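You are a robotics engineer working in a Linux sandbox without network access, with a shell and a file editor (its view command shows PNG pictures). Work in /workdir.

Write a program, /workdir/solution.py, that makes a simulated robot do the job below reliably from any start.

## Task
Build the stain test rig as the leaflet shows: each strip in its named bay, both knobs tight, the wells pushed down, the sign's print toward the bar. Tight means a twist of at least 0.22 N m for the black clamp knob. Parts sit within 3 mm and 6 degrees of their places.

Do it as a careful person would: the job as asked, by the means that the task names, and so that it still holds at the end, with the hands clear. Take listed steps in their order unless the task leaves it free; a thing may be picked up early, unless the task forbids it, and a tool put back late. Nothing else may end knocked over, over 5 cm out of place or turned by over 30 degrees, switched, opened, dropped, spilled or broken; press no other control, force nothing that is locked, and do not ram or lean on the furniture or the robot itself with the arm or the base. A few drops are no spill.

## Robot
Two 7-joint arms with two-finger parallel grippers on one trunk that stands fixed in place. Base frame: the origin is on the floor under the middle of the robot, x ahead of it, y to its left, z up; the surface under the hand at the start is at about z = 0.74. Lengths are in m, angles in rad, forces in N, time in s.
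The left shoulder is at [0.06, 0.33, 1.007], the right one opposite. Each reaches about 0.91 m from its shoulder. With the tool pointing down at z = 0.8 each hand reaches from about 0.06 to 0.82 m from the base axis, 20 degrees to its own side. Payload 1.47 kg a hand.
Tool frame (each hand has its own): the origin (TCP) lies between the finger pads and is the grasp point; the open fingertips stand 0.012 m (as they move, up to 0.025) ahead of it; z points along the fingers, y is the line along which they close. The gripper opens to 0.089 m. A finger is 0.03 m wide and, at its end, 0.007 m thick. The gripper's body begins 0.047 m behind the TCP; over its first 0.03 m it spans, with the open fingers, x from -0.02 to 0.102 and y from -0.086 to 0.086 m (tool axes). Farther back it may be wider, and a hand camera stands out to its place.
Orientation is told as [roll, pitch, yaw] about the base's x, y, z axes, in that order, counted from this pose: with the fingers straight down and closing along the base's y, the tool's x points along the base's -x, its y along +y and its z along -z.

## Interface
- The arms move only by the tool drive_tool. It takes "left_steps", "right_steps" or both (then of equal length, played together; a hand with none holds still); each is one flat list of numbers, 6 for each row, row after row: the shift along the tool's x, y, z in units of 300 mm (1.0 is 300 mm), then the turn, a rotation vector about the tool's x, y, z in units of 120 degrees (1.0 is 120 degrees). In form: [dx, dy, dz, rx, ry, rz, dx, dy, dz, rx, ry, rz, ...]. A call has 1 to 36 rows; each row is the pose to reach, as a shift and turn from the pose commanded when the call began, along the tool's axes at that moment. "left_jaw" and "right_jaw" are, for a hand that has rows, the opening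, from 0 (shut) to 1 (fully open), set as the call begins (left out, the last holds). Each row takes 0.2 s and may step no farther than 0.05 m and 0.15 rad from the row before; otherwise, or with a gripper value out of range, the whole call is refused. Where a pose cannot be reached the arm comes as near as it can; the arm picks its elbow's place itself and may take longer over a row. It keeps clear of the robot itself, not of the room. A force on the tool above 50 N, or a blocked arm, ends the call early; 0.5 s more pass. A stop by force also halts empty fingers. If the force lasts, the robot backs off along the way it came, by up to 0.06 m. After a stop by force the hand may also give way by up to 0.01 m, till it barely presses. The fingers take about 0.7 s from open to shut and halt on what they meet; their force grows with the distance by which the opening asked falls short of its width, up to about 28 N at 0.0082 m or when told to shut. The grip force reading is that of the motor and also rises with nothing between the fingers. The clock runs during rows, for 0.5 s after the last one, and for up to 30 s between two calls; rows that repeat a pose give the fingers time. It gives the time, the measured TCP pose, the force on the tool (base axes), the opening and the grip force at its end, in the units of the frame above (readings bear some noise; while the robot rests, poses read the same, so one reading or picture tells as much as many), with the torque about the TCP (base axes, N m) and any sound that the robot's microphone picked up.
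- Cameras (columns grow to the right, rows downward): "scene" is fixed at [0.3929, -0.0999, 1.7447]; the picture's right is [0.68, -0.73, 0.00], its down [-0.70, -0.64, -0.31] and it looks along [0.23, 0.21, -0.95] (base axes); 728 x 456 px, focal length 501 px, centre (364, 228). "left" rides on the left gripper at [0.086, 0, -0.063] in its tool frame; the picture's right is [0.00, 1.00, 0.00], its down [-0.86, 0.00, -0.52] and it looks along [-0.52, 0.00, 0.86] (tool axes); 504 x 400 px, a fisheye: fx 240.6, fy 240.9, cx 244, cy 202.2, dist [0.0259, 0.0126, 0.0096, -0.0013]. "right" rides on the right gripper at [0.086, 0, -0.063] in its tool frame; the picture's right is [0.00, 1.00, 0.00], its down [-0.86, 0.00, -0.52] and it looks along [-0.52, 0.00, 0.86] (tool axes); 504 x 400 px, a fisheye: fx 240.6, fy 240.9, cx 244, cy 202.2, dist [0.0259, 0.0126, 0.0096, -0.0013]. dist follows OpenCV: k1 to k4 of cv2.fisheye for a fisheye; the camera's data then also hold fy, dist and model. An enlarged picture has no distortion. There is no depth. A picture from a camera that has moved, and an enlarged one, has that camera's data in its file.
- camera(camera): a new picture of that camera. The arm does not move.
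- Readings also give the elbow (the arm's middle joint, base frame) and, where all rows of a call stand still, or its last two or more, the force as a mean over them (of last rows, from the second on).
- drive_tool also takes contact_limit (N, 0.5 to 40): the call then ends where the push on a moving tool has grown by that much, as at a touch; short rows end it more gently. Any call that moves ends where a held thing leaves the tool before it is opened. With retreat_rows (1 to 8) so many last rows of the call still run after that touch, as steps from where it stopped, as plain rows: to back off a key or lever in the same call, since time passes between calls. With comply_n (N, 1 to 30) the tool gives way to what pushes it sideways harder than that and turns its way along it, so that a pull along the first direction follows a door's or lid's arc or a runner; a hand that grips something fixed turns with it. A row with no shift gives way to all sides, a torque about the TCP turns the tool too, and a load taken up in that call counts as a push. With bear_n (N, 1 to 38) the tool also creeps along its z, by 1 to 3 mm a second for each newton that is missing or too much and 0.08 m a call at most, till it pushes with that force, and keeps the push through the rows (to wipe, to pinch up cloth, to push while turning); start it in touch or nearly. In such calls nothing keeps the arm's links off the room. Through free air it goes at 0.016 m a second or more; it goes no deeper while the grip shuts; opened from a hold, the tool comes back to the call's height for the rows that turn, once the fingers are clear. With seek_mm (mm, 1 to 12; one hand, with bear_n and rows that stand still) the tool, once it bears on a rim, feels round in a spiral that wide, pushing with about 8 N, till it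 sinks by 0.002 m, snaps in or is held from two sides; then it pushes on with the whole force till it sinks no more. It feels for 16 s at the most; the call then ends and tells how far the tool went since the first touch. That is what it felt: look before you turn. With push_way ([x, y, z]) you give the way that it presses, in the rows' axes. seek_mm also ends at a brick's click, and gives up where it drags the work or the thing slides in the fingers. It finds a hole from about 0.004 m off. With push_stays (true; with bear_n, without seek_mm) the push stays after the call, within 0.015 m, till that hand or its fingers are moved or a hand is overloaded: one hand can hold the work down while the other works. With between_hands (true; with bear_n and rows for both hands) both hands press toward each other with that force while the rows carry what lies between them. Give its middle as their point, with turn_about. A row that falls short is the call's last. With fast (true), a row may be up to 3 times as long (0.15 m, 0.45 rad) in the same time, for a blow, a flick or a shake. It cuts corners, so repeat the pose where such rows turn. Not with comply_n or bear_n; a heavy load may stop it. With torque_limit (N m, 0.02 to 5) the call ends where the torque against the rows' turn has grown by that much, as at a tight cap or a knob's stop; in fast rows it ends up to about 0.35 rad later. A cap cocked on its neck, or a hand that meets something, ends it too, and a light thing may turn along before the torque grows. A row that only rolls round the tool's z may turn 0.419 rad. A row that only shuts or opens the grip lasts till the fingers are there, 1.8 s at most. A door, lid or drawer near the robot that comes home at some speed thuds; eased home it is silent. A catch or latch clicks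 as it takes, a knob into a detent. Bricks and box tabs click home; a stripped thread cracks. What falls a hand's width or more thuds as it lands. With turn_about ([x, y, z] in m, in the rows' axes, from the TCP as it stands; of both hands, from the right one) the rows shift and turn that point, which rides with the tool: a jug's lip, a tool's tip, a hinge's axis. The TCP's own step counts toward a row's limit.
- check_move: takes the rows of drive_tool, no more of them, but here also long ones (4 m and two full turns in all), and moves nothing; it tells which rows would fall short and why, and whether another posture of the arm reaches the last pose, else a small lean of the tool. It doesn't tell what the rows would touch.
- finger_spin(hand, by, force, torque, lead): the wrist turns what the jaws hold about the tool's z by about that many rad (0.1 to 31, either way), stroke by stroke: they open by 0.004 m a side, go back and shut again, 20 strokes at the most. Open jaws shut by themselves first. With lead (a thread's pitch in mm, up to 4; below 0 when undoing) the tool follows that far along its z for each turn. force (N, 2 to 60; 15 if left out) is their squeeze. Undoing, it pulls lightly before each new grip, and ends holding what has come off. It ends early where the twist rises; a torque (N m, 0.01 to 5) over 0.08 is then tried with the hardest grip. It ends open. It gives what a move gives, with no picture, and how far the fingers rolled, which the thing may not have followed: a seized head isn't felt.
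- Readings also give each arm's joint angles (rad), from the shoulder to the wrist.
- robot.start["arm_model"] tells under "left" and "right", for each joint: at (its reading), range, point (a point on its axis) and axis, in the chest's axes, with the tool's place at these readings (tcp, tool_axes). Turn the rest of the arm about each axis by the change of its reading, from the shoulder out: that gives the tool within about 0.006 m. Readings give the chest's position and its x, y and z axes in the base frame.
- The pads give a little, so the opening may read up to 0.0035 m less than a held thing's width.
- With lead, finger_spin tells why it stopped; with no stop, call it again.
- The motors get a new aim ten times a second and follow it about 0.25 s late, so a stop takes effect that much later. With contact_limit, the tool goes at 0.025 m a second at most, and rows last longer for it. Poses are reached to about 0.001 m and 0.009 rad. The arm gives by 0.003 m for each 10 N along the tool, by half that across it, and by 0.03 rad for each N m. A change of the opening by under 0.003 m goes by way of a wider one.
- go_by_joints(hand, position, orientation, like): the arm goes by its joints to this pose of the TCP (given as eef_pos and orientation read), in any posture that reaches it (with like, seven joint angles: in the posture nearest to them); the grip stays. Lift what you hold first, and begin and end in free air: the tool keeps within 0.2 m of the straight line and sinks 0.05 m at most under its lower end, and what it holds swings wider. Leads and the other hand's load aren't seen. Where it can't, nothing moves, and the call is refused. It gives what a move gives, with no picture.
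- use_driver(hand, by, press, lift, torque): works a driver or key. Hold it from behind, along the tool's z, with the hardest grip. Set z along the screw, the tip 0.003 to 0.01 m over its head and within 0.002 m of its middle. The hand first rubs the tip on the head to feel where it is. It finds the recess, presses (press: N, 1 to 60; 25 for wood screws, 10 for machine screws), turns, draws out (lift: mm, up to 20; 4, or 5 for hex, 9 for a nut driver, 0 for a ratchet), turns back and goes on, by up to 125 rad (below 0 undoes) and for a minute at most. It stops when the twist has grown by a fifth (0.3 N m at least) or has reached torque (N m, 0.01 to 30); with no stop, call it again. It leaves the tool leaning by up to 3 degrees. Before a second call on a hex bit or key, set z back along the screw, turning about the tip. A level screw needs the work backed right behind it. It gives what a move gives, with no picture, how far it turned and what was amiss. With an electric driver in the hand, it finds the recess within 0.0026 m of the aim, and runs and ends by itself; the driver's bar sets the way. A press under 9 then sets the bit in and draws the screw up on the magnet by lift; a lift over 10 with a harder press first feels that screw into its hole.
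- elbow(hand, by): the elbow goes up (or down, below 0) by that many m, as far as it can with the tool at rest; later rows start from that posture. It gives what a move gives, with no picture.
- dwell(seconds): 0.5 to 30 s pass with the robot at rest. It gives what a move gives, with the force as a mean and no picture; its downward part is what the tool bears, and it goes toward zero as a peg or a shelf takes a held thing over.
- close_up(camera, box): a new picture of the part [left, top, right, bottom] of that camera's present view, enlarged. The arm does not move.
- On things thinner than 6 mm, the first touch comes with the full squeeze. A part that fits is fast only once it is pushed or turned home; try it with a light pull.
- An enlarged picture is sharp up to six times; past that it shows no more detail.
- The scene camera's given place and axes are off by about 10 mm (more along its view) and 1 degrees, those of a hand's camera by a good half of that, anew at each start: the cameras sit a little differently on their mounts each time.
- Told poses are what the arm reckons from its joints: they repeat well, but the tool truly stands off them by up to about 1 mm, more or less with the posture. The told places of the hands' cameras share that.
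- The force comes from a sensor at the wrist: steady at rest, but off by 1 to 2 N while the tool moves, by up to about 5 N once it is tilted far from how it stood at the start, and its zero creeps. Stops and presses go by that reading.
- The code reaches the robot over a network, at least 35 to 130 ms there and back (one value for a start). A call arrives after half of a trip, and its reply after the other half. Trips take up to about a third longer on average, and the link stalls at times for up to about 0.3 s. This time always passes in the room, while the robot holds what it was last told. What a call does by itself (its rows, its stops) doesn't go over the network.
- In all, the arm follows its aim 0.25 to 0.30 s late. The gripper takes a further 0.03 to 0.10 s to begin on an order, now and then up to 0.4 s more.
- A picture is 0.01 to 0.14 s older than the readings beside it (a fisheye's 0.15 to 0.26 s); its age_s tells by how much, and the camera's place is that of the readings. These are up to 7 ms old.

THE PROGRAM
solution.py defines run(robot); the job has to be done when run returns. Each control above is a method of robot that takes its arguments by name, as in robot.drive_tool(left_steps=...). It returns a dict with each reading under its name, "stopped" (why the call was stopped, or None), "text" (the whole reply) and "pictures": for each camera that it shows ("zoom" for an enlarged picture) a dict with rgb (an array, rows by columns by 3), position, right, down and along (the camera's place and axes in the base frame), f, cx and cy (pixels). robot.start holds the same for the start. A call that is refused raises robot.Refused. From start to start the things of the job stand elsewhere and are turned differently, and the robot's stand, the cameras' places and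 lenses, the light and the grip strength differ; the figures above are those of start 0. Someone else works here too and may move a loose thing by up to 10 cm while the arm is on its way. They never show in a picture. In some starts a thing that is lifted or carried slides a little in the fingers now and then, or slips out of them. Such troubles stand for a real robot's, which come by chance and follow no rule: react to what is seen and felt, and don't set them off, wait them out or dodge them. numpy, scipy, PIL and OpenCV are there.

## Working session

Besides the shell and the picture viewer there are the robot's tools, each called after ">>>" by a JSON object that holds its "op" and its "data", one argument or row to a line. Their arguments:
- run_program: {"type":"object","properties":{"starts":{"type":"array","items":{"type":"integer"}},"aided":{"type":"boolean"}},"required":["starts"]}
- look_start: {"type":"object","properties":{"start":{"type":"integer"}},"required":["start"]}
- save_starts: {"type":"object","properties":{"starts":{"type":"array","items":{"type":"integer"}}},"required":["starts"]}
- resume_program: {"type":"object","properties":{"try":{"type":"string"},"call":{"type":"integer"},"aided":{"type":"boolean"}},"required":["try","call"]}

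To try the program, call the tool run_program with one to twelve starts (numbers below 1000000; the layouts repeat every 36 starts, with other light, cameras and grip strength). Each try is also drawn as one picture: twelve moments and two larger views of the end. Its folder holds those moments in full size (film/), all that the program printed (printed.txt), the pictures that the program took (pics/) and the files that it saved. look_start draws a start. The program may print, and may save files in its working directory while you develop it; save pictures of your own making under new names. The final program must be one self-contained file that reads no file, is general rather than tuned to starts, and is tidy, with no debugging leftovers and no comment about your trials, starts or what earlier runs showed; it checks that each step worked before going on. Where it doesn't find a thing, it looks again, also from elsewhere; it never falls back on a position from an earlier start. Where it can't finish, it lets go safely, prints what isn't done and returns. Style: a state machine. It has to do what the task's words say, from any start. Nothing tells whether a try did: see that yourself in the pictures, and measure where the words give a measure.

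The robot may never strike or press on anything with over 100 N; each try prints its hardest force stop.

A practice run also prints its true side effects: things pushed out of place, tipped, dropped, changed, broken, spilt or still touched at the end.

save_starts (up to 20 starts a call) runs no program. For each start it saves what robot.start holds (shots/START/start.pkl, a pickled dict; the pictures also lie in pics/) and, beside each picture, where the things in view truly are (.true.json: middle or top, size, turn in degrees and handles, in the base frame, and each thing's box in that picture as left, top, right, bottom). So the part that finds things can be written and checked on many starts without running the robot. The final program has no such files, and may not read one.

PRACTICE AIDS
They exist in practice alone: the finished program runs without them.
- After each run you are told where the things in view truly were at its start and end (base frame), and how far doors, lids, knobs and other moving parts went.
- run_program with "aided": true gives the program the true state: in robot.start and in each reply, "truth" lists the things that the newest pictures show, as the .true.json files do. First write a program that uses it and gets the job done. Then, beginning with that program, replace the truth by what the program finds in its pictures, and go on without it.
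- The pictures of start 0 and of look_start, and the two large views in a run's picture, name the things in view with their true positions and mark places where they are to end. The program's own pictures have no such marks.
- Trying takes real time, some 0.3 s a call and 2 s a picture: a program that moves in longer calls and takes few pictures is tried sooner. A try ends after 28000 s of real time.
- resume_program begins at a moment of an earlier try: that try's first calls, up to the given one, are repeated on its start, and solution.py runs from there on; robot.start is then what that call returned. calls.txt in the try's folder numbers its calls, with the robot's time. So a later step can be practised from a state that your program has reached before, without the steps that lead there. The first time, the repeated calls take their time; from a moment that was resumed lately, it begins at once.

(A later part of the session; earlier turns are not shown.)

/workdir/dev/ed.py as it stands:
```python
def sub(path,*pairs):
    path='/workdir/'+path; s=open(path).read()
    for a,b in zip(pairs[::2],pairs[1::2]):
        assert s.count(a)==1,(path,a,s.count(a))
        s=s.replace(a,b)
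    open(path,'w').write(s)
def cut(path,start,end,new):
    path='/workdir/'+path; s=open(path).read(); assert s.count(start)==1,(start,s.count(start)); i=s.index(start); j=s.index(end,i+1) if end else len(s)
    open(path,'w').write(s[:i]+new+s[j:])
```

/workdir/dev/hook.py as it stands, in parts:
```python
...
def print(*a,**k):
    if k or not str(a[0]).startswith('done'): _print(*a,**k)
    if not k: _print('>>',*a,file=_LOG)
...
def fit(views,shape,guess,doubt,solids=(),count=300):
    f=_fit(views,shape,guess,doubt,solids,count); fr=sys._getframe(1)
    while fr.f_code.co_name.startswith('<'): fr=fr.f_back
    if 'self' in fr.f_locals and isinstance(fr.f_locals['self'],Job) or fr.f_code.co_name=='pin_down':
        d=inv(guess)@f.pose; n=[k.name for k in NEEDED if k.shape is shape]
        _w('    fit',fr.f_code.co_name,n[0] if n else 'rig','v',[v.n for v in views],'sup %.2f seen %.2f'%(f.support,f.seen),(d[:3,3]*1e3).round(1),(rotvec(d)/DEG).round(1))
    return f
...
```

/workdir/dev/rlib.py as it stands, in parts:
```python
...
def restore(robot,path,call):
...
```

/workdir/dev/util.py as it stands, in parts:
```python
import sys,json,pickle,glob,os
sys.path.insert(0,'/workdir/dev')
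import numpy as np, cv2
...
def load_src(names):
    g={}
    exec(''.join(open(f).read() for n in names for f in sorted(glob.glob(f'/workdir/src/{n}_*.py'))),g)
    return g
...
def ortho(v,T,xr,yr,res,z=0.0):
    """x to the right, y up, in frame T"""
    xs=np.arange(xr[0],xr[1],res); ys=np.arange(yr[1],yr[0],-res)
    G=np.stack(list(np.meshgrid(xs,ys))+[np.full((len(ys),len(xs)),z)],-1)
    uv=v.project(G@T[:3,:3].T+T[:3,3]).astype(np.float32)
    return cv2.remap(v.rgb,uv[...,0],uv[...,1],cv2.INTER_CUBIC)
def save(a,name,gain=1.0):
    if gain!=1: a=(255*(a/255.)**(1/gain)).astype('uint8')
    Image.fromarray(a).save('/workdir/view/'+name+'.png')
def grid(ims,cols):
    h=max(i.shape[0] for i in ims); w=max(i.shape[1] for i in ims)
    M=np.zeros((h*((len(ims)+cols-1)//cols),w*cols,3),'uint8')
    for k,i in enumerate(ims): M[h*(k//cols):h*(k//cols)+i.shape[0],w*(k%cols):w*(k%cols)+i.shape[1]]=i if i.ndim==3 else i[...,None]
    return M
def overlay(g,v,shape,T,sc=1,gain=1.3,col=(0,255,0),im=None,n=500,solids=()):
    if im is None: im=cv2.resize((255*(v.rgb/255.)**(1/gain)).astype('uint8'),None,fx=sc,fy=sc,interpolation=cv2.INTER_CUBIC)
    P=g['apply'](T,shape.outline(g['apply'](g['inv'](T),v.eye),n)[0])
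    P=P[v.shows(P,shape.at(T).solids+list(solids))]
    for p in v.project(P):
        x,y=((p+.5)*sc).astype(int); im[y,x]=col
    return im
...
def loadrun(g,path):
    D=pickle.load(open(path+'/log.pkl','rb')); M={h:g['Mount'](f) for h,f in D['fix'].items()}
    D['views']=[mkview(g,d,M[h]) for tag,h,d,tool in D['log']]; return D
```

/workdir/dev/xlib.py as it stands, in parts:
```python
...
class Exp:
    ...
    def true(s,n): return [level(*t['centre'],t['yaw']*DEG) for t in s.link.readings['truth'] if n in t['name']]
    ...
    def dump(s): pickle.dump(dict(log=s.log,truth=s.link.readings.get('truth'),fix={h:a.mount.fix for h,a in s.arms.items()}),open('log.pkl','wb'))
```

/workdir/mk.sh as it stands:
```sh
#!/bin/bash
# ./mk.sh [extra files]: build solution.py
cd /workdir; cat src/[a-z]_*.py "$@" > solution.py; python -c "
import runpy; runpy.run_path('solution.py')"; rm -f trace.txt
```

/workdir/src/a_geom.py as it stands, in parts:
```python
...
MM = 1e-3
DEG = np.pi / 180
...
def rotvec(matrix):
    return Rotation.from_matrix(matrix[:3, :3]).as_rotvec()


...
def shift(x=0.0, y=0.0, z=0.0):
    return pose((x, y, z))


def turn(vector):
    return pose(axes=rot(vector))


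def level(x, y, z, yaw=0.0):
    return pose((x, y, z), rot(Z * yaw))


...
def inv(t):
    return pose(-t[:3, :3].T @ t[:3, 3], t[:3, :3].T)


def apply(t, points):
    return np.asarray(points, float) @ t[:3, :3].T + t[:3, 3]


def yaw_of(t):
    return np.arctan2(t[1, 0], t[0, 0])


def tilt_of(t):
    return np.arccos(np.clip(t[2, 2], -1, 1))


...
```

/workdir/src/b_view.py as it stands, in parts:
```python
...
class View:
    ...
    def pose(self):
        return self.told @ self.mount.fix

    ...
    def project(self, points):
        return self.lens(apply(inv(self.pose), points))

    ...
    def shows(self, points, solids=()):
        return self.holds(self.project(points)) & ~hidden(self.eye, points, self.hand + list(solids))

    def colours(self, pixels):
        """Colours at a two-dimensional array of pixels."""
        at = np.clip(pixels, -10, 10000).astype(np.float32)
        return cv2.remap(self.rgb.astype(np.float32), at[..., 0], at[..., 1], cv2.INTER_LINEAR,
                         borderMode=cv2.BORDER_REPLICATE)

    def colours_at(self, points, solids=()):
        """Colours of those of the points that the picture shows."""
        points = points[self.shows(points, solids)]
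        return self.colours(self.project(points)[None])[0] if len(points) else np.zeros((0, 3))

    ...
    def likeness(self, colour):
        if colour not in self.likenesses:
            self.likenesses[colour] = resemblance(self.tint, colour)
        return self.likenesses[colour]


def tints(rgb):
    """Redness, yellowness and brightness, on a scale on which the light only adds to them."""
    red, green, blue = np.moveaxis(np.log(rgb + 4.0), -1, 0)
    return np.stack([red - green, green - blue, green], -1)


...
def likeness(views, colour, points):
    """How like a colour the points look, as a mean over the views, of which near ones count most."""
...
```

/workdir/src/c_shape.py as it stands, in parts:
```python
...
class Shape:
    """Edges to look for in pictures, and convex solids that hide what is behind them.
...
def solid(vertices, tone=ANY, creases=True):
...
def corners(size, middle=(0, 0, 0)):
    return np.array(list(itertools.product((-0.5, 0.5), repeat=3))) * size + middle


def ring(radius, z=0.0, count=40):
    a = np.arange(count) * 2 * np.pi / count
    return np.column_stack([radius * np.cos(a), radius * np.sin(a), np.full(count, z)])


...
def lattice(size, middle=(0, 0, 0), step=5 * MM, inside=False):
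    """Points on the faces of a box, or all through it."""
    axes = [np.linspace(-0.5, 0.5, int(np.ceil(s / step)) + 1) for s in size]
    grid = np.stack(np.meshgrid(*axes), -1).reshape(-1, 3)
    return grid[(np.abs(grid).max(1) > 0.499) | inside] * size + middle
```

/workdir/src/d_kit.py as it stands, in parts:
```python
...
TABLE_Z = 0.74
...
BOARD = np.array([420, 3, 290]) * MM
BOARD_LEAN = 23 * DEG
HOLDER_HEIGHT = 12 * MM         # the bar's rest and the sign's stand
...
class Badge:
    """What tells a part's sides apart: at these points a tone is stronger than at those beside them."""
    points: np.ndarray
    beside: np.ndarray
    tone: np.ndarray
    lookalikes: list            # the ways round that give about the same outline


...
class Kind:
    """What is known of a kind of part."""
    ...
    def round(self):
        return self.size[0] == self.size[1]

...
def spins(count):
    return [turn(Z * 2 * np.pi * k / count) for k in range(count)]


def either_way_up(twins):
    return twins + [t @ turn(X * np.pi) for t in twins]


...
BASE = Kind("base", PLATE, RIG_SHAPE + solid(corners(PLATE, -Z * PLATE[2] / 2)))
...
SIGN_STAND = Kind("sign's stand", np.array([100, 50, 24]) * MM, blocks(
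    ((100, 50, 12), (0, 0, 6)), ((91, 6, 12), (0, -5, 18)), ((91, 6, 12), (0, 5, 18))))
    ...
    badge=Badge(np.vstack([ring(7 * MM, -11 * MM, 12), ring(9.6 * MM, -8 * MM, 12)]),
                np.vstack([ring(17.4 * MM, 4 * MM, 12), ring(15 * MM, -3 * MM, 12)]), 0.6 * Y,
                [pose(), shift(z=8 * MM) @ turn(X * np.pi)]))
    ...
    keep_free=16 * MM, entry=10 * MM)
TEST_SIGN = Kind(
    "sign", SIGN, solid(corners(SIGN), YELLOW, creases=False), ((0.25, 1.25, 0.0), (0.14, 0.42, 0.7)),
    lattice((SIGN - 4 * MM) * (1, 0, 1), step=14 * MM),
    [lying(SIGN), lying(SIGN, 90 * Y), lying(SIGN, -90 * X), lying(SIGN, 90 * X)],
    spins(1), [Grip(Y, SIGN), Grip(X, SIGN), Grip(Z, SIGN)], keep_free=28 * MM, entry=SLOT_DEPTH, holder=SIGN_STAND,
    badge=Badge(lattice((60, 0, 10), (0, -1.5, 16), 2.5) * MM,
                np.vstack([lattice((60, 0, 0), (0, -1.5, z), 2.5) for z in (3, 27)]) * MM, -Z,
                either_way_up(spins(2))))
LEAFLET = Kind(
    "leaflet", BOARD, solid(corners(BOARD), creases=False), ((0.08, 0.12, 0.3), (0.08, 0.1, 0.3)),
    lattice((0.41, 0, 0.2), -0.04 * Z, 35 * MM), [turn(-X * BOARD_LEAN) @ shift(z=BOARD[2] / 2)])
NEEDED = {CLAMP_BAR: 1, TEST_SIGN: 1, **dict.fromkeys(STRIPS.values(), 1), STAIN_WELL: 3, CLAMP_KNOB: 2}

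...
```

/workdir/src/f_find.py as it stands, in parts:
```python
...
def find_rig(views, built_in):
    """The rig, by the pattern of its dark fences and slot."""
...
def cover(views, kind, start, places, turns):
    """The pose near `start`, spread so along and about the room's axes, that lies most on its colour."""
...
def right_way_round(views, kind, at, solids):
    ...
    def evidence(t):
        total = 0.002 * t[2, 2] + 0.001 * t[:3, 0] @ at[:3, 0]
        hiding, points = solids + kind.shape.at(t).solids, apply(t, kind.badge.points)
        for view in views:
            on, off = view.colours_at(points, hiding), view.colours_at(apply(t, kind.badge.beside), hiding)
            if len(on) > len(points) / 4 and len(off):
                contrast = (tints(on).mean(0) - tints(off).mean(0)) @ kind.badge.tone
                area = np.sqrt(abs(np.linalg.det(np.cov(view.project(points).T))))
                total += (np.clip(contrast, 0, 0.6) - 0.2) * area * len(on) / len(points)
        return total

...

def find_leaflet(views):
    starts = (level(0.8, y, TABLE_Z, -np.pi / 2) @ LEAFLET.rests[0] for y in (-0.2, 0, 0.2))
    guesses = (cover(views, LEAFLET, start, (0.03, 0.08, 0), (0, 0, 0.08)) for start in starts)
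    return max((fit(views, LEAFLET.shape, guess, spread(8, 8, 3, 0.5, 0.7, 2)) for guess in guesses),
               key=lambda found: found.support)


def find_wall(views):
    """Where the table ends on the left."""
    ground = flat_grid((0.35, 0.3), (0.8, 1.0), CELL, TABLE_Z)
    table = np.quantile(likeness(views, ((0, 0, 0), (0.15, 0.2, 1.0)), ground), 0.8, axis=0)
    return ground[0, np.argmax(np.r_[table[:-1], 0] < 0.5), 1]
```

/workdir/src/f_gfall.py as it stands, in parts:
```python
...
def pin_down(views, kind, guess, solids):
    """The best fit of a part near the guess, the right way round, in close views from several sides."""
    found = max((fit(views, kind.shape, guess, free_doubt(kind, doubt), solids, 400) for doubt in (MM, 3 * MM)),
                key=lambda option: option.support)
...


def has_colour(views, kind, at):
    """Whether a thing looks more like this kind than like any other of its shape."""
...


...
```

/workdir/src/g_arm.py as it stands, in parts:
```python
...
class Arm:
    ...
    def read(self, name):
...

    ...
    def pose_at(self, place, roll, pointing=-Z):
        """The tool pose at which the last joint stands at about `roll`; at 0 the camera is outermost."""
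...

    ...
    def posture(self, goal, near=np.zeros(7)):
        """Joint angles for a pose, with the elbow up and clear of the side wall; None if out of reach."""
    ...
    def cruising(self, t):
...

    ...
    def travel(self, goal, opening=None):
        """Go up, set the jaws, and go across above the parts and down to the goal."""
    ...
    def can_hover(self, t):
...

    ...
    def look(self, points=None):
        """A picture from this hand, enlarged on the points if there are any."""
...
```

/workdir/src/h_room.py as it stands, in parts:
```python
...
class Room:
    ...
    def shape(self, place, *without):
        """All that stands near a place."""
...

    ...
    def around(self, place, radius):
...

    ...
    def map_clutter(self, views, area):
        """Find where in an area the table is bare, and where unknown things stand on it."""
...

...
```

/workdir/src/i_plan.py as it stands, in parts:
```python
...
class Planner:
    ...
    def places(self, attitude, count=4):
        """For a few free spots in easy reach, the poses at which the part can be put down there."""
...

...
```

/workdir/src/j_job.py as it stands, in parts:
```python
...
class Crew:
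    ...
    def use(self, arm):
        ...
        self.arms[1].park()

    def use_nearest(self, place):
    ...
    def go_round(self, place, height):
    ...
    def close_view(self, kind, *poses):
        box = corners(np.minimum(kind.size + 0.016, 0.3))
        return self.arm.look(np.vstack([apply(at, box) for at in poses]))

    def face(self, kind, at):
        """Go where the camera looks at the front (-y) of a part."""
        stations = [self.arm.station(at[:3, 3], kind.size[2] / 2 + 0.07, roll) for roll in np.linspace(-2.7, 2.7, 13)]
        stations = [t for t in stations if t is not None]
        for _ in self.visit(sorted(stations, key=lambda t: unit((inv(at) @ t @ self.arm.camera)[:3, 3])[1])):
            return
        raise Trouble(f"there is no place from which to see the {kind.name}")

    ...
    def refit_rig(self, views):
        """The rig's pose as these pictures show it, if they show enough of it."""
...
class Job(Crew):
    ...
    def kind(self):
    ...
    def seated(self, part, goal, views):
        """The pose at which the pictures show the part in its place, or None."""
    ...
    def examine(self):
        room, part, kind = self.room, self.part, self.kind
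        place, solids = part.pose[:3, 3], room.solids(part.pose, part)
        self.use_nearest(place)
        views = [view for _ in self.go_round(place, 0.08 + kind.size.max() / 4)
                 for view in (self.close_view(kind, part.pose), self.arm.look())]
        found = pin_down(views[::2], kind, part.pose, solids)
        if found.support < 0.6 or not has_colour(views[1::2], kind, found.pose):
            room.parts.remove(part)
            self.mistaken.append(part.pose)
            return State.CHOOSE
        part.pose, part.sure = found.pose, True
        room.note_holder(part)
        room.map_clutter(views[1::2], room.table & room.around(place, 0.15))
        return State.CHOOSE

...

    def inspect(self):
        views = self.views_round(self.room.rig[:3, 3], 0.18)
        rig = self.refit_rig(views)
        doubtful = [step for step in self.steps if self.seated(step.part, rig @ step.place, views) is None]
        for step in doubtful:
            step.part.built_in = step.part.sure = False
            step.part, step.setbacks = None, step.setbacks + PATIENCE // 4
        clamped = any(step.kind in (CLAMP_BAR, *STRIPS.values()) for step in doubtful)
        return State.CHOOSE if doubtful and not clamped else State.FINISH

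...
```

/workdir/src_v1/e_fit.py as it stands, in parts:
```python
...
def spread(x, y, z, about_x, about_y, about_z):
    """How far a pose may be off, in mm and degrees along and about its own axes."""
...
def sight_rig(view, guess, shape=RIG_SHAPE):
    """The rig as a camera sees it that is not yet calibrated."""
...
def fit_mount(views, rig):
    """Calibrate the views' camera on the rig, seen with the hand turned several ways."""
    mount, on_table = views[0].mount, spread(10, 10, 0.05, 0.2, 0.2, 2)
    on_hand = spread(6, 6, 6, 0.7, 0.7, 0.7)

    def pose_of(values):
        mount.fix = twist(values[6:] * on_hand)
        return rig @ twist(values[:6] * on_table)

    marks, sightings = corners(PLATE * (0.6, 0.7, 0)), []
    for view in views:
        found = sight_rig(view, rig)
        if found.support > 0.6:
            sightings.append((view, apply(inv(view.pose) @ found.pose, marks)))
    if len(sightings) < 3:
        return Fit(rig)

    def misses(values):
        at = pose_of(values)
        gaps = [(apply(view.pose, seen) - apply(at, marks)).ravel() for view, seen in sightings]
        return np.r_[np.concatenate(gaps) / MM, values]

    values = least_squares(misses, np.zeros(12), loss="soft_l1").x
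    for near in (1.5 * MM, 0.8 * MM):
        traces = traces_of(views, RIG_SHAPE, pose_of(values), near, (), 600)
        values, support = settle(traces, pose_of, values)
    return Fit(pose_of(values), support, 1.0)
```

View /workdir/view/a1.png

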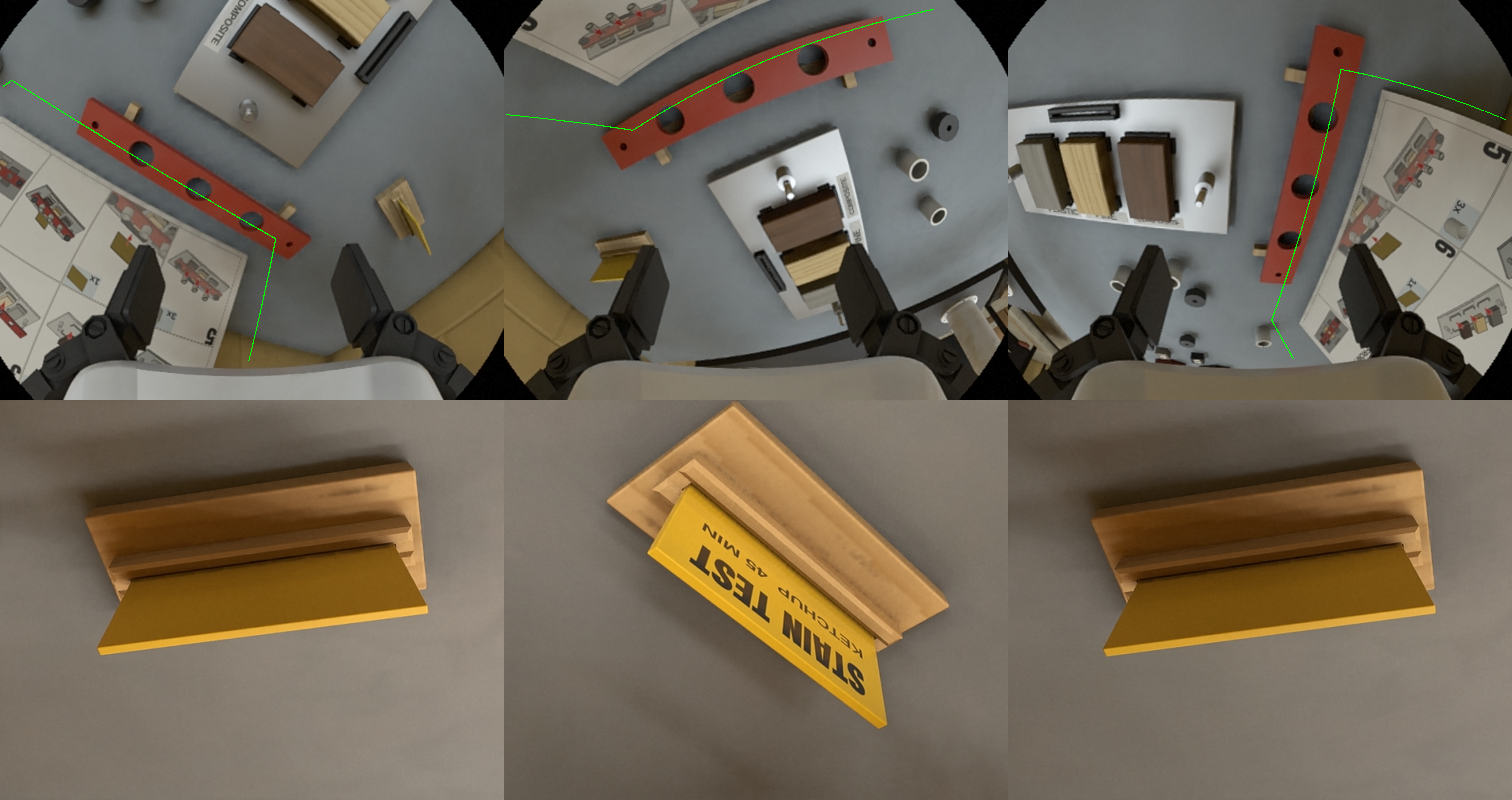

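```bash
cd /workdir && cat > dev/v6.py <<'EOF'
from util import *
g=load_src('abcdefghi'); globals().update({k:v for k,v in g.items() if k not in('grid','__name__','__builtins__')})
D=loadrun(g,'runs/017_start6'); V=D['views']; d=[x for x in D['states'] if x[1]==309][0][3]
at=[p for n,p,*_ in d['parts'] if n=='sign'][0]; kind=TEST_SIGN; F=dict(d['fixtures'])
solids=SIGN_STAND.shape.at(F["sign's stand"]).solids
for l in kind.badge.lookalikes:
    t=at@l; o=[]
    for n in (78,80,82):
        view=V[n]; hiding, points = solids + kind.shape.at(t).solids, apply(t, kind.badge.points)
        on, off = view.colours_at(points, hiding), view.colours_at(apply(t, kind.badge.beside), hiding)
        o.append((len(on),len(off),round(float((tints(on).mean(0) - tints(off).mean(0)) @ kind.badge.tone),2) if len(on) and len(off) else None))
    print(round(yaw_of(t)/DEG),round(tilt_of(t)/DEG),len(points),o)
    if tilt_of(t)<.2 and yaw_of(t)<0: true=t
ims=[ortho(V[n],true@shift(0,-.0015)@turn(X*np.pi/2),(-.045,.045),(-.035,.035),.0002) for n in (78,82)]
for im in ims:
    for z in (3,11,21,27): im[int((35-z)*5),::3]=(0,0,255)
save(grid(ims,2),'a1')
EOF
python dev/v6.py
```

```text
-83 178 125 [(0, 0, None), (125, 25, 0.48), (0, 0, None)]
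97 178 125 [(75, 25, 0.01), (0, 0, None), (75, 25, 0.23)]
-83 2 125 [(125, 50, 0.42), (0, 0, None), (125, 50, 0.12)]
97 2 125 [(0, 0, None), (125, 50, -0.02), (0, 0, None)]
```

View /workdir/view/a1.png

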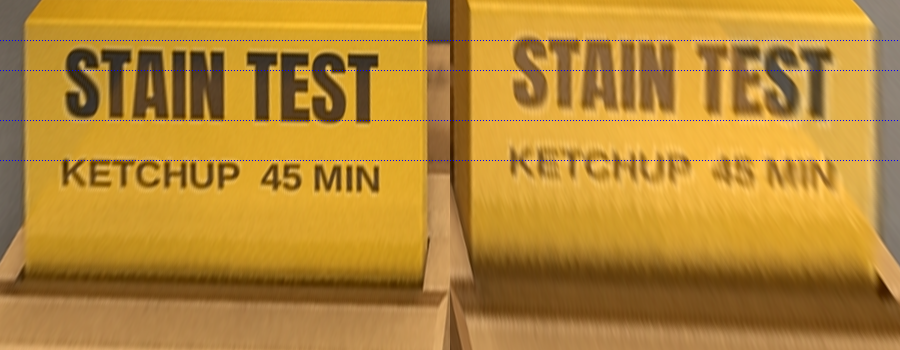

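```bash
cd /workdir && python - <<'EOF'
import sys; sys.path.insert(0,'dev')
from ed import *
sub('src/d_kit.py','''at these points a tone is stronger than at those beside them."""''','''at many of these points a tone is stronger than just beside."""''',
'''np.vstack([ring(17.4 * MM, 4 * MM, 12), ring(15 * MM, -3 * MM, 12)]), 0.6 * Y,''','''np.vstack([ring(15 * MM, -3 * MM, 12), ring(18 * MM, 4 * MM, 12)]), 0.6 * Y,''',
'''    badge=Badge(lattice((60, 0, 10), (0, -1.5, 16), 2.5) * MM,
                np.vstack([lattice((60, 0, 0), (0, -1.5, z), 2.5) for z in (3, 27)]) * MM, -Z,
                either_way_up(spins(2))))''','''    badge=Badge(HEADLINE - MM * X, HEADLINE + MM * X, -5 * Z, either_way_up(spins(2))))''',
'''TEST_SIGN = Kind(''','''HEADLINE = lattice((58, 0, 8), (0, -1.5, 18), 2) * MM
TEST_SIGN = Kind(''',
'''LEAFLET = Kind(
    "leaflet", BOARD, solid(corners(BOARD), creases=False), ((0.08, 0.12, 0.3), (0.08, 0.1, 0.3)),
    lattice((0.41, 0, 0.2), -0.04 * Z, 35 * MM), [turn(-X * BOARD_LEAN) @ shift(z=BOARD[2] / 2)])
''','''LEANING = turn(-X * BOARD_LEAN) @ shift(z=BOARD[2] / 2)
LEAFLET = Kind(
    "leaflet", BOARD, solid(corners(BOARD), creases=False).at(LEANING), ((0.08, 0.12, 0.3), (0.08, 0.1, 0.3)),
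    apply(LEANING, lattice((0.41, 0, 0.2), -0.04 * Z, 35 * MM)))
''','BOARD_LEAN = 23 * DEG','BOARD_LEAN = 23.4 * DEG')
cut('src/f_find.py','        hiding, points = solids','        return total','''        hiding, pairs = solids + kind.shape.at(t).solids, apply(t, [kind.badge.points, kind.badge.beside])
        for view in views:
            seen = view.shows(pairs, hiding).all(0)
            if seen.mean() > 0.2:
                on, off = tints(view.colours(view.project(pairs[:, seen])))
                contrast = np.maximum((on - off) @ kind.badge.tone, 0).mean()
                area = np.sqrt(abs(np.linalg.det(np.cov(view.project(pairs[0]).T))))
                total += (min(contrast, 1.0) - 0.2) * area * seen.mean()
''')
EOF
cat > dev/v7.py <<'EOF'
from util import *
import time
g=load_src('abcdefghi'); globals().update({k:v for k,v in g.items() if k not in('grid','__name__','__builtins__')})
ims=[]
for p in sorted(glob.glob('runs/017_*')+glob.glob('runs/015_*')+['runs/011_start3']):
    D=loadrun(g,p); S=D['states']; i=[k for k,s in enumerate(S) if s[0]=='choose'][0]; n=S[i-1][2]; V=D['views'][n:n+6]
    t=time.time(); f=find_leaflet(V); t=time.time()-t
    print(p[5:],'%.1fs sup %.2f seen %.2f'%(t,f.support,f.seen),f.pose[:3,3],round(yaw_of(f.pose)/DEG,1),round(tilt_of(f.pose)/DEG,1),'like %.2f'%likeness(V,LEAFLET.colour,apply(f.pose,LEAFLET.marks)).mean())
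    if '11' in p[-2:]:
        save(grid([overlay(g,v,LEAFLET.shape,f.pose,n=2000) for v in V[::3]]+[(255*v.likeness(LEAFLET.colour)).astype('uint8') for v in V[::3]],2),'a1')
EOF
python - <<'EOF'
import sys; sys.path.insert(0,'/workdir/dev')
from ed import *
cut('src/f_find.py','def find_leaflet','def find_wall','''def find_leaflet(views):
    starts = (level(0.8, y, TABLE_Z, -np.pi / 2) for y in (-0.2, 0, 0.2))
    guesses = (cover(views, LEAFLET, start, (0.03, 0.08, 0), (0, 0, 0.08)) for start in starts)
    return max((fit(views, LEAFLET.shape, guess, spread(8, 8, 1, 0.5, 0.1, 2)) for guess in guesses),
               key=lambda found: found.support)


''')
EOF
python dev/v7.py
```

```text
011_start3 0.9s sup 0.72 seen 0.39 [ 0.8164 -0.1365  0.7398] -86.3 0.4 like 0.69
015_start0 0.8s sup 0.71 seen 0.46 [0.844  0.0599 0.7408] -90.8 0.1 like 0.58
015_start1 0.7s sup 0.83 seen 0.45 [0.8051 0.0117 0.74  ] -91.5 0.3 like 0.67
015_start2 0.8s sup 0.65 seen 0.40 [ 0.8286 -0.1609  0.7409] -86.3 0.1 like 0.60
017_start10 0.9s sup 0.91 seen 0.36 [ 0.8313 -0.1004  0.7402] -86.9 0.6 like 0.66
017_start11 0.8s sup 0.62 seen 0.35 [ 0.7876 -0.0274  0.7405] -90.2 0.0 like 0.49
017_start4 0.8s sup 0.76 seen 0.44 [0.8073 0.0162 0.7402] -95.8 0.3 like 0.65
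017_start5 0.7s sup 0.85 seen 0.36 [0.8161 0.2155 0.7403] -87.0 0.1 like 0.59
017_start6 0.7s sup 0.90 seen 0.36 [0.8372 0.0854 0.7403] -88.7 0.3 like 0.60
017_start7 0.8s sup 0.90 seen 0.37 [ 0.8242 -0.0732  0.7399] -92.4 0.5 like 0.64
017_start8 0.8s sup 0.87 seen 0.45 [0.8265 0.0103 0.7395] -93.1 0.4 like 0.64
017_start9 0.8s sup 0.79 seen 0.43 [ 0.8188 -0.0045  0.7394] -90.6 0.3 like 0.60
```

View /workdir/view/a1.png

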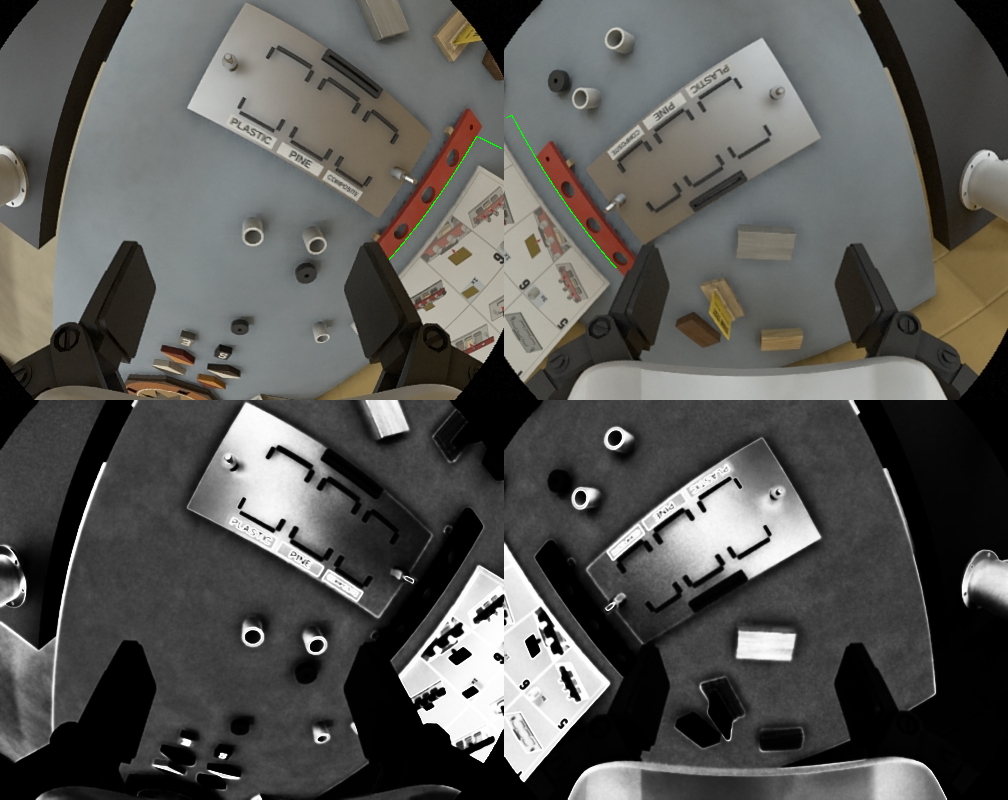

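```bash
cd /workdir && python - <<'EOF'
import sys; sys.path.insert(0,'/workdir/dev')
from ed import *
sub('src/d_kit.py','lattice((0.41, 0, 0.2), -0.04 * Z, 35 * MM)','lattice((0.41, 0, 0.016), -0.132 * Z, 16 * MM)')
cut('src/f_find.py','def find_leaflet','def find_wall','''def find_leaflet(views):
    starts = (level(x, y, TABLE_Z, -np.pi / 2) for x in (0.79, 0.85) for y in (-0.2, 0, 0.2))
    guesses = (cover(views, LEAFLET, start, (0.015, 0.08, 0), (0, 0, 0.08)) for start in starts)
    return max((fit(views, LEAFLET.shape, guess, spread(8, 6, 1, 0.5, 0.1, 2)) for guess in guesses),
               key=lambda found: found.support * likeness(views, LEAFLET.colour, apply(found.pose, LEAFLET.marks)).mean())


''')
sub('dev/v7.py',"['runs/011_start3']","glob.glob('runs/011_*')+glob.glob('runs/014_*')")
EOF
python dev/v7.py
```

```text
011_start0 1.0s sup 0.79 seen 0.47 [0.844  0.0578 0.7402] -90.3 0.1 like 0.87
011_start1 1.0s sup 0.83 seen 0.45 [0.805  0.0115 0.7399] -91.5 0.3 like 0.83
011_start2 1.0s sup 0.77 seen 0.40 [ 0.8193 -0.1605  0.7406] -86.8 0.2 like 0.77
011_start3 1.0s sup 0.71 seen 0.40 [ 0.8097 -0.1361  0.7404] -88.2 0.3 like 0.83
014_start10 1.0s sup 0.91 seen 0.36 [ 0.8313 -0.1     0.7402] -86.8 0.6 like 0.81
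014_start11 1.0s sup 0.80 seen 0.38 [ 0.8398 -0.0633  0.7397] -88.5 0.2 like 0.86
014_start4 1.0s sup 0.71 seen 0.43 [0.807  0.016  0.7402] -95.8 0.3 like 0.85
014_start5 0.9s sup 0.91 seen 0.38 [0.8162 0.2164 0.7399] -87.0 0.0 like 0.81
014_start6 0.9s sup 0.92 seen 0.36 [0.8373 0.0852 0.7399] -88.7 0.5 like 0.86
014_start7 1.0s sup 0.89 seen 0.37 [ 0.8237 -0.0732  0.7405] -92.6 0.4 like 0.84
014_start8 0.9s sup 0.88 seen 0.45 [0.8249 0.0109 0.7413] -93.0 0.1 like 0.85
014_start9 0.9s sup 0.78 seen 0.43 [ 0.8185 -0.0049  0.7395] -90.6 0.2 like 0.86
015_start0 0.9s sup 0.71 seen 0.46 [0.844  0.06   0.7408] -90.8 0.1 like 0.86
015_start1 1.0s sup 0.83 seen 0.45 [0.8051 0.0117 0.74  ] -91.5 0.3 like 0.83
015_start2 1.0s sup 0.65 seen 0.40 [ 0.8192 -0.161   0.7405] -86.9 0.1 like 0.79
017_start10 1.1s sup 0.91 seen 0.36 [ 0.8313 -0.1004  0.7402] -86.9 0.6 like 0.81
017_start11 1.0s sup 0.99 seen 0.36 [ 0.8408 -0.0617  0.7415] -88.5 0.1 like 0.76
017_start4 1.0s sup 0.76 seen 0.44 [0.8073 0.0162 0.7403] -95.8 0.3 like 0.85
017_start5 0.9s sup 0.85 seen 0.36 [0.8161 0.2155 0.7403] -87.0 0.1 like 0.81
017_start6 0.9s sup 0.90 seen 0.36 [0.8373 0.0854 0.7401] -88.6 0.3 like 0.86
017_start7 1.0s sup 0.90 seen 0.37 [ 0.8242 -0.0732  0.74  ] -92.4 0.5 like 0.84
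017_start8 1.0s sup 0.87 seen 0.45 [0.8265 0.0103 0.7395] -93.1 0.4 like 0.84
017_start9 1.0s sup 0.79 seen 0.43 [ 0.8188 -0.0045  0.7394] -90.6 0.3 like 0.86
```

```bash
cd /workdir && cat > dev/m11.py <<'EOF'
from util import *
import time
g=load_src('abcdefghi'); globals().update({k:v for k,v in g.items() if k not in('grid','__name__','__builtins__')})
for p in [p for a in sys.argv[1:] for p in sorted(glob.glob('runs/'+a+'*'))]:
    D=loadrun(g,p); V=D['views']; S=D['states']; i=[k for k,s in enumerate(S) if s[0]=='choose'][0]; true=dict(S[i][3]['fixtures'])['base'] if 'fixtures' in S[i][3] else S[i][3]['rig']
    for v in V[:14]: v.mount.fix=pose()
    rig=find_rig(V[:6],Shape()).pose; rig=level(*rig[:2,3],.755,yaw_of(rig)); o=[((rig-true)[:2,3]*1e3).round(0)]
    for n in (6,10):
        if D['log'][n][0] not in('views_round','<listcomp>','views_from'): continue
        sup=[round(sight_rig(v,rig).support,2) for v in V[n:n+4]]
        f=fit_mount(V[n:n+4],rig); m=V[n].mount.fix; o+=[D['log'][n][1],sup,'%.2f'%f.support,(np.r_[m[:3,3]*1e3,rotvec(m)/DEG]).round(1),((f.pose-true)[:2,3]*1e3).round(1)]
        if f.support>.75: rig=level(*f.pose[:2,3],.755,yaw_of(f.pose))
    print(p[5:],*o)
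EOF
python dev/m11.py 017 015
```

```text
017_start10 [3. 0.]
017_start11 [ 5. 15.]
017_start4 [ 4. -0.]
017_start5 [3. 6.]
017_start6 [2. 4.]
017_start7 [2. 0.]
017_start8 [  0. -10.]
017_start9 [-2. -1.]
015_start0 [-3. -3.]
015_start1 [-5.  4.]
015_start2 [ 5. -1.]
```

```bash
cd /workdir && sed -i "/not in('views_round'/c\        if sum(s[2]==10 for s in S) and n==10: continue" dev/m11.py && python dev/m11.py 017 015
```

```text
017_start10 [3. 0.] right [0.92, 0.9, 0.92, 0.83] 0.91 [ -2.6   5.5 -10.8   0.1   0.3  -0.5] [-0.8 -0.5] left [0.9, 0.82, 0.82, 0.86] 0.87 [-1.7 -0.8 -6.3  0.3 -0.3 -0.5] [0. 0.]
017_start11 [ 5. 15.] right [0.96, 0.95, 0.14, 0.16] 0.00 [0. 0. 0. 0. 0. 0.] [ 5.3 15.3]
017_start4 [ 4. -0.] right [0.91, 0.92, 0.91, 0.88] 0.91 [ 1.   1.2  3.3  0.  -0.2 -0.4] [-0.1  1.4] left [0.87, 0.91, 0.94, 0.89] 0.90 [2.8 1.1 0.6 0.4 0.  0.4] [0. 0.]
017_start5 [3. 6.] right [0.92, 0.86, 0.94, 0.87] 0.91 [-2.9  3.1  7.8  0.3  0.4 -0.6] [-0.2  1. ] left [0.93, 0.92, 0.96, 0.91] 0.93 [ 1.7  2.8 12.9 -0.1  0.1  0.2] [0. 0.]
017_start6 [2. 4.] right [0.95, 0.91, 0.91, 0.89] 0.92 [-1.2  2.1  5.3  0.2  0.3 -0.5] [1.2 0.1] left [0.89, 0.94, 0.96, 0.91] 0.93 [ 2.2  0.2 -7.1 -0.2 -0.2  0.2] [0. 0.]
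017_start7 [2. 0.] right [0.95, 0.94, 0.93, 0.9] 0.92 [-1.7  0.5  5.2  0.3  0.2 -0. ] [0.8 0.2] left [0.88, 0.87, 0.79, 0.82] 0.83 [-3.6 -6.3  1.5 -0.2 -0.2  0. ] [0. 0.]
017_start8 [  0. -10.] right [0.93, 0.94, 0.9, 0.88] 0.92 [ -2.9  -6.8 -10.8  -0.1   0.5  -0. ] [-0.  -0.4] left [0.92, 0.9, 0.96, 0.85] 0.92 [-0.3  5.9  6.2 -0.4 -0.9  0.1] [0. 0.]
017_start9 [-2. -1.] right [0.91, 0.92, 0.91, 0.89] 0.91 [-1.5 -2.3 10.1  0.3  0.1 -0.2] [0.2 1.2] left [0.93, 0.96, 0.97, 0.93] 0.94 [-1.8 -3.3  6.7 -0.2 -0.3  0.3] [0. 0.]
015_start0 [-3. -3.] right [0.93, 0.9, 0.95, 0.89] 0.93 [ 5.9 -4.8 11.8  0.2 -0.2  0.1] [-0.3 -0.7] left [0.94, 0.87, 0.93, 0.86] 0.89 [-0.   1.9  4.6  0.3 -0.5 -0.9] [0. 0.]
015_start1 [-5.  4.] right [0.93, 0.91, 0.46, 0.87] 0.92 [  0.2   6.8 -13.8  -0.4   0.6   0.6] [-0.6 -0.1] left [0.93, 0.94, 0.94, 0.91] 0.93 [-3.3 -0.4 -2.4  0.  -0.2 -0.6] [0. 0.]
015_start2 [ 5. -1.] right [0.91, 0.91, 0.92, 0.91] 0.91 [-3.2 -0.9 12.4 -0.2 -0.1 -0.4] [0.8 2. ] left [0.94, 0.93, 0.97, 0.87] 0.94 [ 5.3 -3.6 11.6  0.2 -0.1  0.1] [0. 0.]
```

```bash
cd /workdir && sed -n 360,366p runs/017_start6/calls.txt | cut -c1-330; grep -n "" runs/017_start6/trace.txt | sed -n '349,$p' | grep -v "fit \|^[0-9]*:\(RECOVER\|CHOOSE\|EXAMINE\|GRASP\)" | cut -c1-170 | sed -n '8,46p'
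```

```text
360 874.1 s drive_tool
361 875.8 s drive_tool
362 878.3 s drive_tool
363 880.3 s drive_tool
364 881.4 s go_by_joints
365 882.4 s drive_tool
366 886.4 s drive_tool
362:APPROACH call 679 view 175 left [0.4126 0.2706 0.8467] 0.0885
365:CARRY call 689 view 176 left [0.4003 0.2522 0.7986] 0.0795
366:    call 691 go_by_joints t 1395.5 stopped (left hand): the held thing left the tool; the commanded pose  HEARD thud  [0.3638, 0.1544, 0.8985] [-0.9, 0.2, 1.7] 0.0
367:>> sign in its slot, print toward the bar, carry: stopped (left hand): the held thing left the tool; the commanded pose is now the measured one
369:SEARCH call 692 view 176 left [0.3637 0.1573 0.8948] 0.0081
371:    fallen 0.99[0.413 0.196 0.741]-44/88 0.99[0.413 0.196 0.741]135/91 0.99[0.413 0.195 0.741]-44/89
376:    -> [0.412 0.195 0.742]-44/90 sure
378:    plan left  slants 50 40 open 89 cost 4.42 [0.412 0.195 0.742]-44/90 [0.477 0.086 0.785]11/0 cpu 0.0
379:APPROACH call 714 view 185 left [0.4124 0.1959 0.8467] 0.0888
382:CARRY call 724 view 186 left [0.3966 0.1796 0.7982] 0.0801
383:    call 726 go_by_joints t 1449.5 stopped (left hand): the held thing left the tool; the commanded pose  HEARD thud  [0.3374, 0.0666, 0.9324] [1.1, 0.8, 1.2] 0.0
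384:>> sign in its slot, print toward the bar, carry: stopped (left hand): the held thing left the tool; the commanded pose is now the measured one
386:SEARCH call 727 view 186 left [0.3371 0.0674 0.9297] 0.0081
388:    fallen 1.00[0.381 0.123 0.741]-78/88 0.99[0.381 0.123 0.741]101/91 0.99[0.381 0.123 0.741]101/91
393:    -> [0.381 0.123 0.742]-78/89 sure
395:    plan left relay slants 50 40 open 76 cost 4.42 [0.381 0.123 0.742]-78/89 [0.426 0.166 0.78 ]-90/90 cpu 0.5
396:APPROACH call 749 view 195 left [0.3807 0.1235 0.8464] 0.0888
399:SET_DOWN call 760 view 196 left [0.3795 0.1304 0.8021] 0.06
403:    call 763 go_by_joints t 1508.2 stopped (left hand): the held thing left the tool; the commanded pose  HEARD thud  [0.4035, 0.0799, 0.891] [0.8, -1.9, 1.3] 0.0
404:>> sign in its slot, print toward the bar, set_down: stopped (left hand): the held thing left the tool; the commanded pose is now the measured one
406:SEARCH call 764 view 197 left [0.4031 0.0817 0.8896] 0.0081
408:    fallen 0.99[0.355 0.158 0.741]-89/90 0.99[0.355 0.158 0.741]-89/90 0.99[0.355 0.158 0.741]90/89
413:    -> [0.356 0.157 0.742]-89/89 sure
415:    plan right  slants 50 40 open 89 cost 4.55 [0.356 0.157 0.742]-89/89 [0.477 0.086 0.785]11/0 cpu 0.0
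416:APPROACH call 786 view 206 left [0.3549 0.1584 0.8467] 0.0885
417:>> sign in its slot, print toward the bar, approach: go_by_joints was refused: it found no way there; nothing moved
419:SEARCH call 790 view 206 right [ 0.3276 -0.1705  0.959 ] 0.0885
421:    fallen 0.99[0.355 0.158 0.741]-89/90 0.99[0.355 0.158 0.741]-89/89 0.99[0.355 0.158 0.741]-89/88
426:    -> [0.355 0.158 0.742]-89/88 sure
428:    plan right  slants 50 39 open 89 cost 4.52 [0.355 0.158 0.742]-89/88 [0.477 0.086 0.785]11/0 cpu 0.0
429:APPROACH call 813 view 215 left [0.3552 0.1575 0.8464] 0.0885
430:>> sign in its slot, print toward the bar, approach: go_by_joints was refused: it found no way there; nothing moved
432:SEARCH call 816 view 215 right [ 0.3278 -0.1708  0.9534] 0.0885
435:    fallen 0.99[0.355 0.158 0.741]-89/89 0.99[0.355 0.158 0.741]90/89 0.99[0.355 0.158 0.741]-89/90
440:    -> [0.355 0.157 0.741]-89/89 sure
442:    plan right  slants 50 40 open 89 cost 4.55 [0.355 0.157 0.741]-89/89 [0.477 0.086 0.785]11/0 cpu 0.0
443:APPROACH call 839 view 224 left [0.3553 0.1575 0.8466] 0.0885
444:>> sign in its slot, print toward the bar, approach: go_by_joints was refused: it found no way there; nothing moved
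446:SEARCH call 842 view 224 right [ 0.327  -0.171   0.9533] 0.0885
```

```bash
cd /workdir && python - <<'EOF'
import sys; sys.path.insert(0,'/workdir/dev')
from ed import *
sub('src/e_fit.py','''        found = sight_rig(view, rig)
        if found.support > 0.6:
''','''        found = sight_rig(view, rig)
        if found.support <= 0.6:
            found = find_rig([view], Shape())
        if found.support > 0.6:
''')
cut('src/j_job.py','    def inspect(self):','        for step in doubtful:','''    def inspect(self):
        views = [self.close_view(BASE, shift(z=0.02) @ self.room.rig) for _ in self.go_round(self.room.rig[:3, 3], 0.17)]
        self.refit_rig(views)
        doubtful = [step for step in self.steps if self.seated(step.part, step.part.pose, views) is None
                    and self.seated(step.part, step.part.pose, self.close_views_round(step.part)[0]) is None]
''')
sub('src/j_job.py','''        box = corners(np.minimum(kind.size + 0.016, 0.3))
        return self.arm.look(np.vstack([apply(at, box) for at in poses]))
''','''        box = corners(np.minimum(kind.size + 0.016, 0.3))
        return self.arm.look(np.vstack([apply(at, box) for at in poses]))

    def close_views_round(self, part):
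        """Enlarged views of a part from several sides, and whole ones from the same places."""
        self.use_nearest(part.pose[:3, 3])
        views = [view for _ in self.go_round(part.pose[:3, 3], 0.08 + part.kind.size.max() / 4)
                 for view in (self.close_view(part.kind, part.pose), self.arm.look())]
        return views[::2], views[1::2]
''','''        place, solids = part.pose[:3, 3], room.solids(part.pose, part)
        self.use_nearest(place)
        views = [view for _ in self.go_round(place, 0.08 + kind.size.max() / 4)
                 for view in (self.close_view(kind, part.pose), self.arm.look())]
        found = pin_down(views[::2], kind, part.pose, solids)
        if found.support < 0.6 or not has_colour(views[1::2], kind, found.pose):
''','''        enlarged, whole = self.close_views_round(part)
        found = pin_down(enlarged, kind, part.pose, room.solids(part.pose, part))
        if found.support < 0.6 or not has_colour(whole, kind, found.pose):
''','room.map_clutter(views[1::2], room.table & room.around(place, 0.15))','room.map_clutter(whole, room.table & room.around(part.pose[:3, 3], 0.15))')
EOF
grep -m1 "^CHOOSE" runs/017_start8/trace.txt
cat > dev/x11.py <<'EOF'

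def run(robot):
    j=restore(robot,'017_start8',50); dice=np.random.default_rng(1); out=[]
    for arm in list(j.arms):
        j.use(arm); n=0
        while n<110:
            s=np.sign(arm.shoulder[1]); place=np.array([dice.uniform(.27,.7),s*dice.uniform(-.2,.36),.9]); a=dice.uniform(-np.pi,np.pi); sl=dice.uniform(15,75)*DEG
            t=arm.cruising(arm.pose_at(place,dice.uniform(-2.8,2.8),(np.sin(sl)*np.cos(a),np.sin(sl)*np.sin(a),-np.cos(sl))))
            if not arm.can_hover(t): continue
            n+=1; q=arm.posture(t,arm.read('joint angles')); res='ok'; why=''
            try: arm.travel(t)
            except Trouble as e:
                res=str(e)
                if 'refused' in res:
                    st=inv(arm.aim)@t; why=arm.link.robot.check_move(**{arm.side+'_steps':[float(v) for v in np.r_[st[:3,3]/.3,rotvec(st)/(120*DEG)]]})['text']
            out.append((arm.side,t,q,arm.read('joint angles'),res,why))
    pickle.dump(out,open('out.pkl','wb')); print(sum(o[4]=='ok' for o in out),len(out))
EOF
./mk.sh dev/hook.py dev/rlib.py dev/x11.py; python - <<'EOF'
# the logged leaflet pose is in the old frame; convert it for restore()
import pickle,sys,glob; sys.path.insert(0,'/workdir/dev')
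from util import *
g=load_src('abcd')
for p in glob.glob('/workdir/runs/01[57]_*/log.pkl'):
    D=pickle.load(open(p,'rb'))
    for s in D['states']: s[3]['fixtures']=[(n,t@g['inv'](g['LEANING']) if n=='leaflet' and t[2,3]>.8 else t) for n,t in s[3]['fixtures']]
    try: pickle.dump(D,open(p,'wb'))
    except Exception as e: print(e)
EOF
```

```text
CHOOSE call 48 view 14 left [ 0.5173 -0.0124  0.9051] 0.0888
```

```bash
cd /workdir && sed -i "s/'017_start8',50/'017_start8',48/" dev/x11.py && ./mk.sh dev/hook.py dev/rlib.py dev/x11.py
```

```text
(no output)
```

>>> {"op": "resume_program", "data": {
  "try": "017_start8",
  "call": 48
}}

```text
start 8: the program ran to its end; ended at 1034 s after 470 calls; force stops 0; side effects: none; picture: runs/018_start8/film.png
truly, at the start (base frame, m): test rig base middle [0.613, -0.083, 0.773], turned -91.0 degrees; plastic test strip middle [0.419, -0.067, 0.752], turned 122.0 degrees; pine test strip middle [0.444, 0.319, 0.752], turned -39.0 degrees; composite test strip middle [0.586, 0.252, 0.752], turned -67.0 degrees; red clamp bar middle [0.746, -0.022, 0.757], turned -93.0 degrees; white stain well middle [0.455, -0.419, 0.758], turned -148.0 degrees; white stain well middle [0.459, -0.231, 0.758], turned -57.0 degrees; white stain well middle [0.684, -0.397, 0.758], turned -156.0 degrees; yellow test sign middle [0.727, 0.254, 0.782], turned -109.0 degrees; black clamp knob middle [0.839, -0.347, 0.751], turned -153.0 degrees; black clamp knob middle [0.651, -0.31, 0.751], turned -134.0 degrees; east letter tile middle [0.543, -0.53, 0.75], turned -170.0 degrees; south letter tile middle [0.633, -0.53, 0.75], turned 5.0 degrees; pine bar rest middle [0.746, -0.022, 0.746], turned -93.0 degrees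; orange compass point middle [0.551, -0.61, 0.75], turned 86.0 degrees; pine card stand middle [0.726, 0.255, 0.752], turned -109.0 degrees
truly, at the end (base frame, m): test rig base middle [0.613, -0.083, 0.773], turned -91.0 degrees; plastic test strip middle [0.419, -0.067, 0.752], turned 122.0 degrees; pine test strip middle [0.444, 0.319, 0.752], turned -39.0 degrees; composite test strip middle [0.586, 0.252, 0.752], turned -67.0 degrees; red clamp bar middle [0.746, -0.022, 0.757], turned -93.0 degrees; white stain well middle [0.455, -0.419, 0.758], turned -148.0 degrees; white stain well middle [0.459, -0.231, 0.758], turned -57.0 degrees; white stain well middle [0.684, -0.397, 0.758], turned -156.0 degrees; yellow test sign middle [0.727, 0.254, 0.782], turned -109.0 degrees; black clamp knob middle [0.839, -0.347, 0.751], turned -153.0 degrees; black clamp knob middle [0.651, -0.31, 0.751], turned -134.0 degrees; pine bar rest middle [0.746, -0.022, 0.746], turned -93.0 degrees
207 220
```

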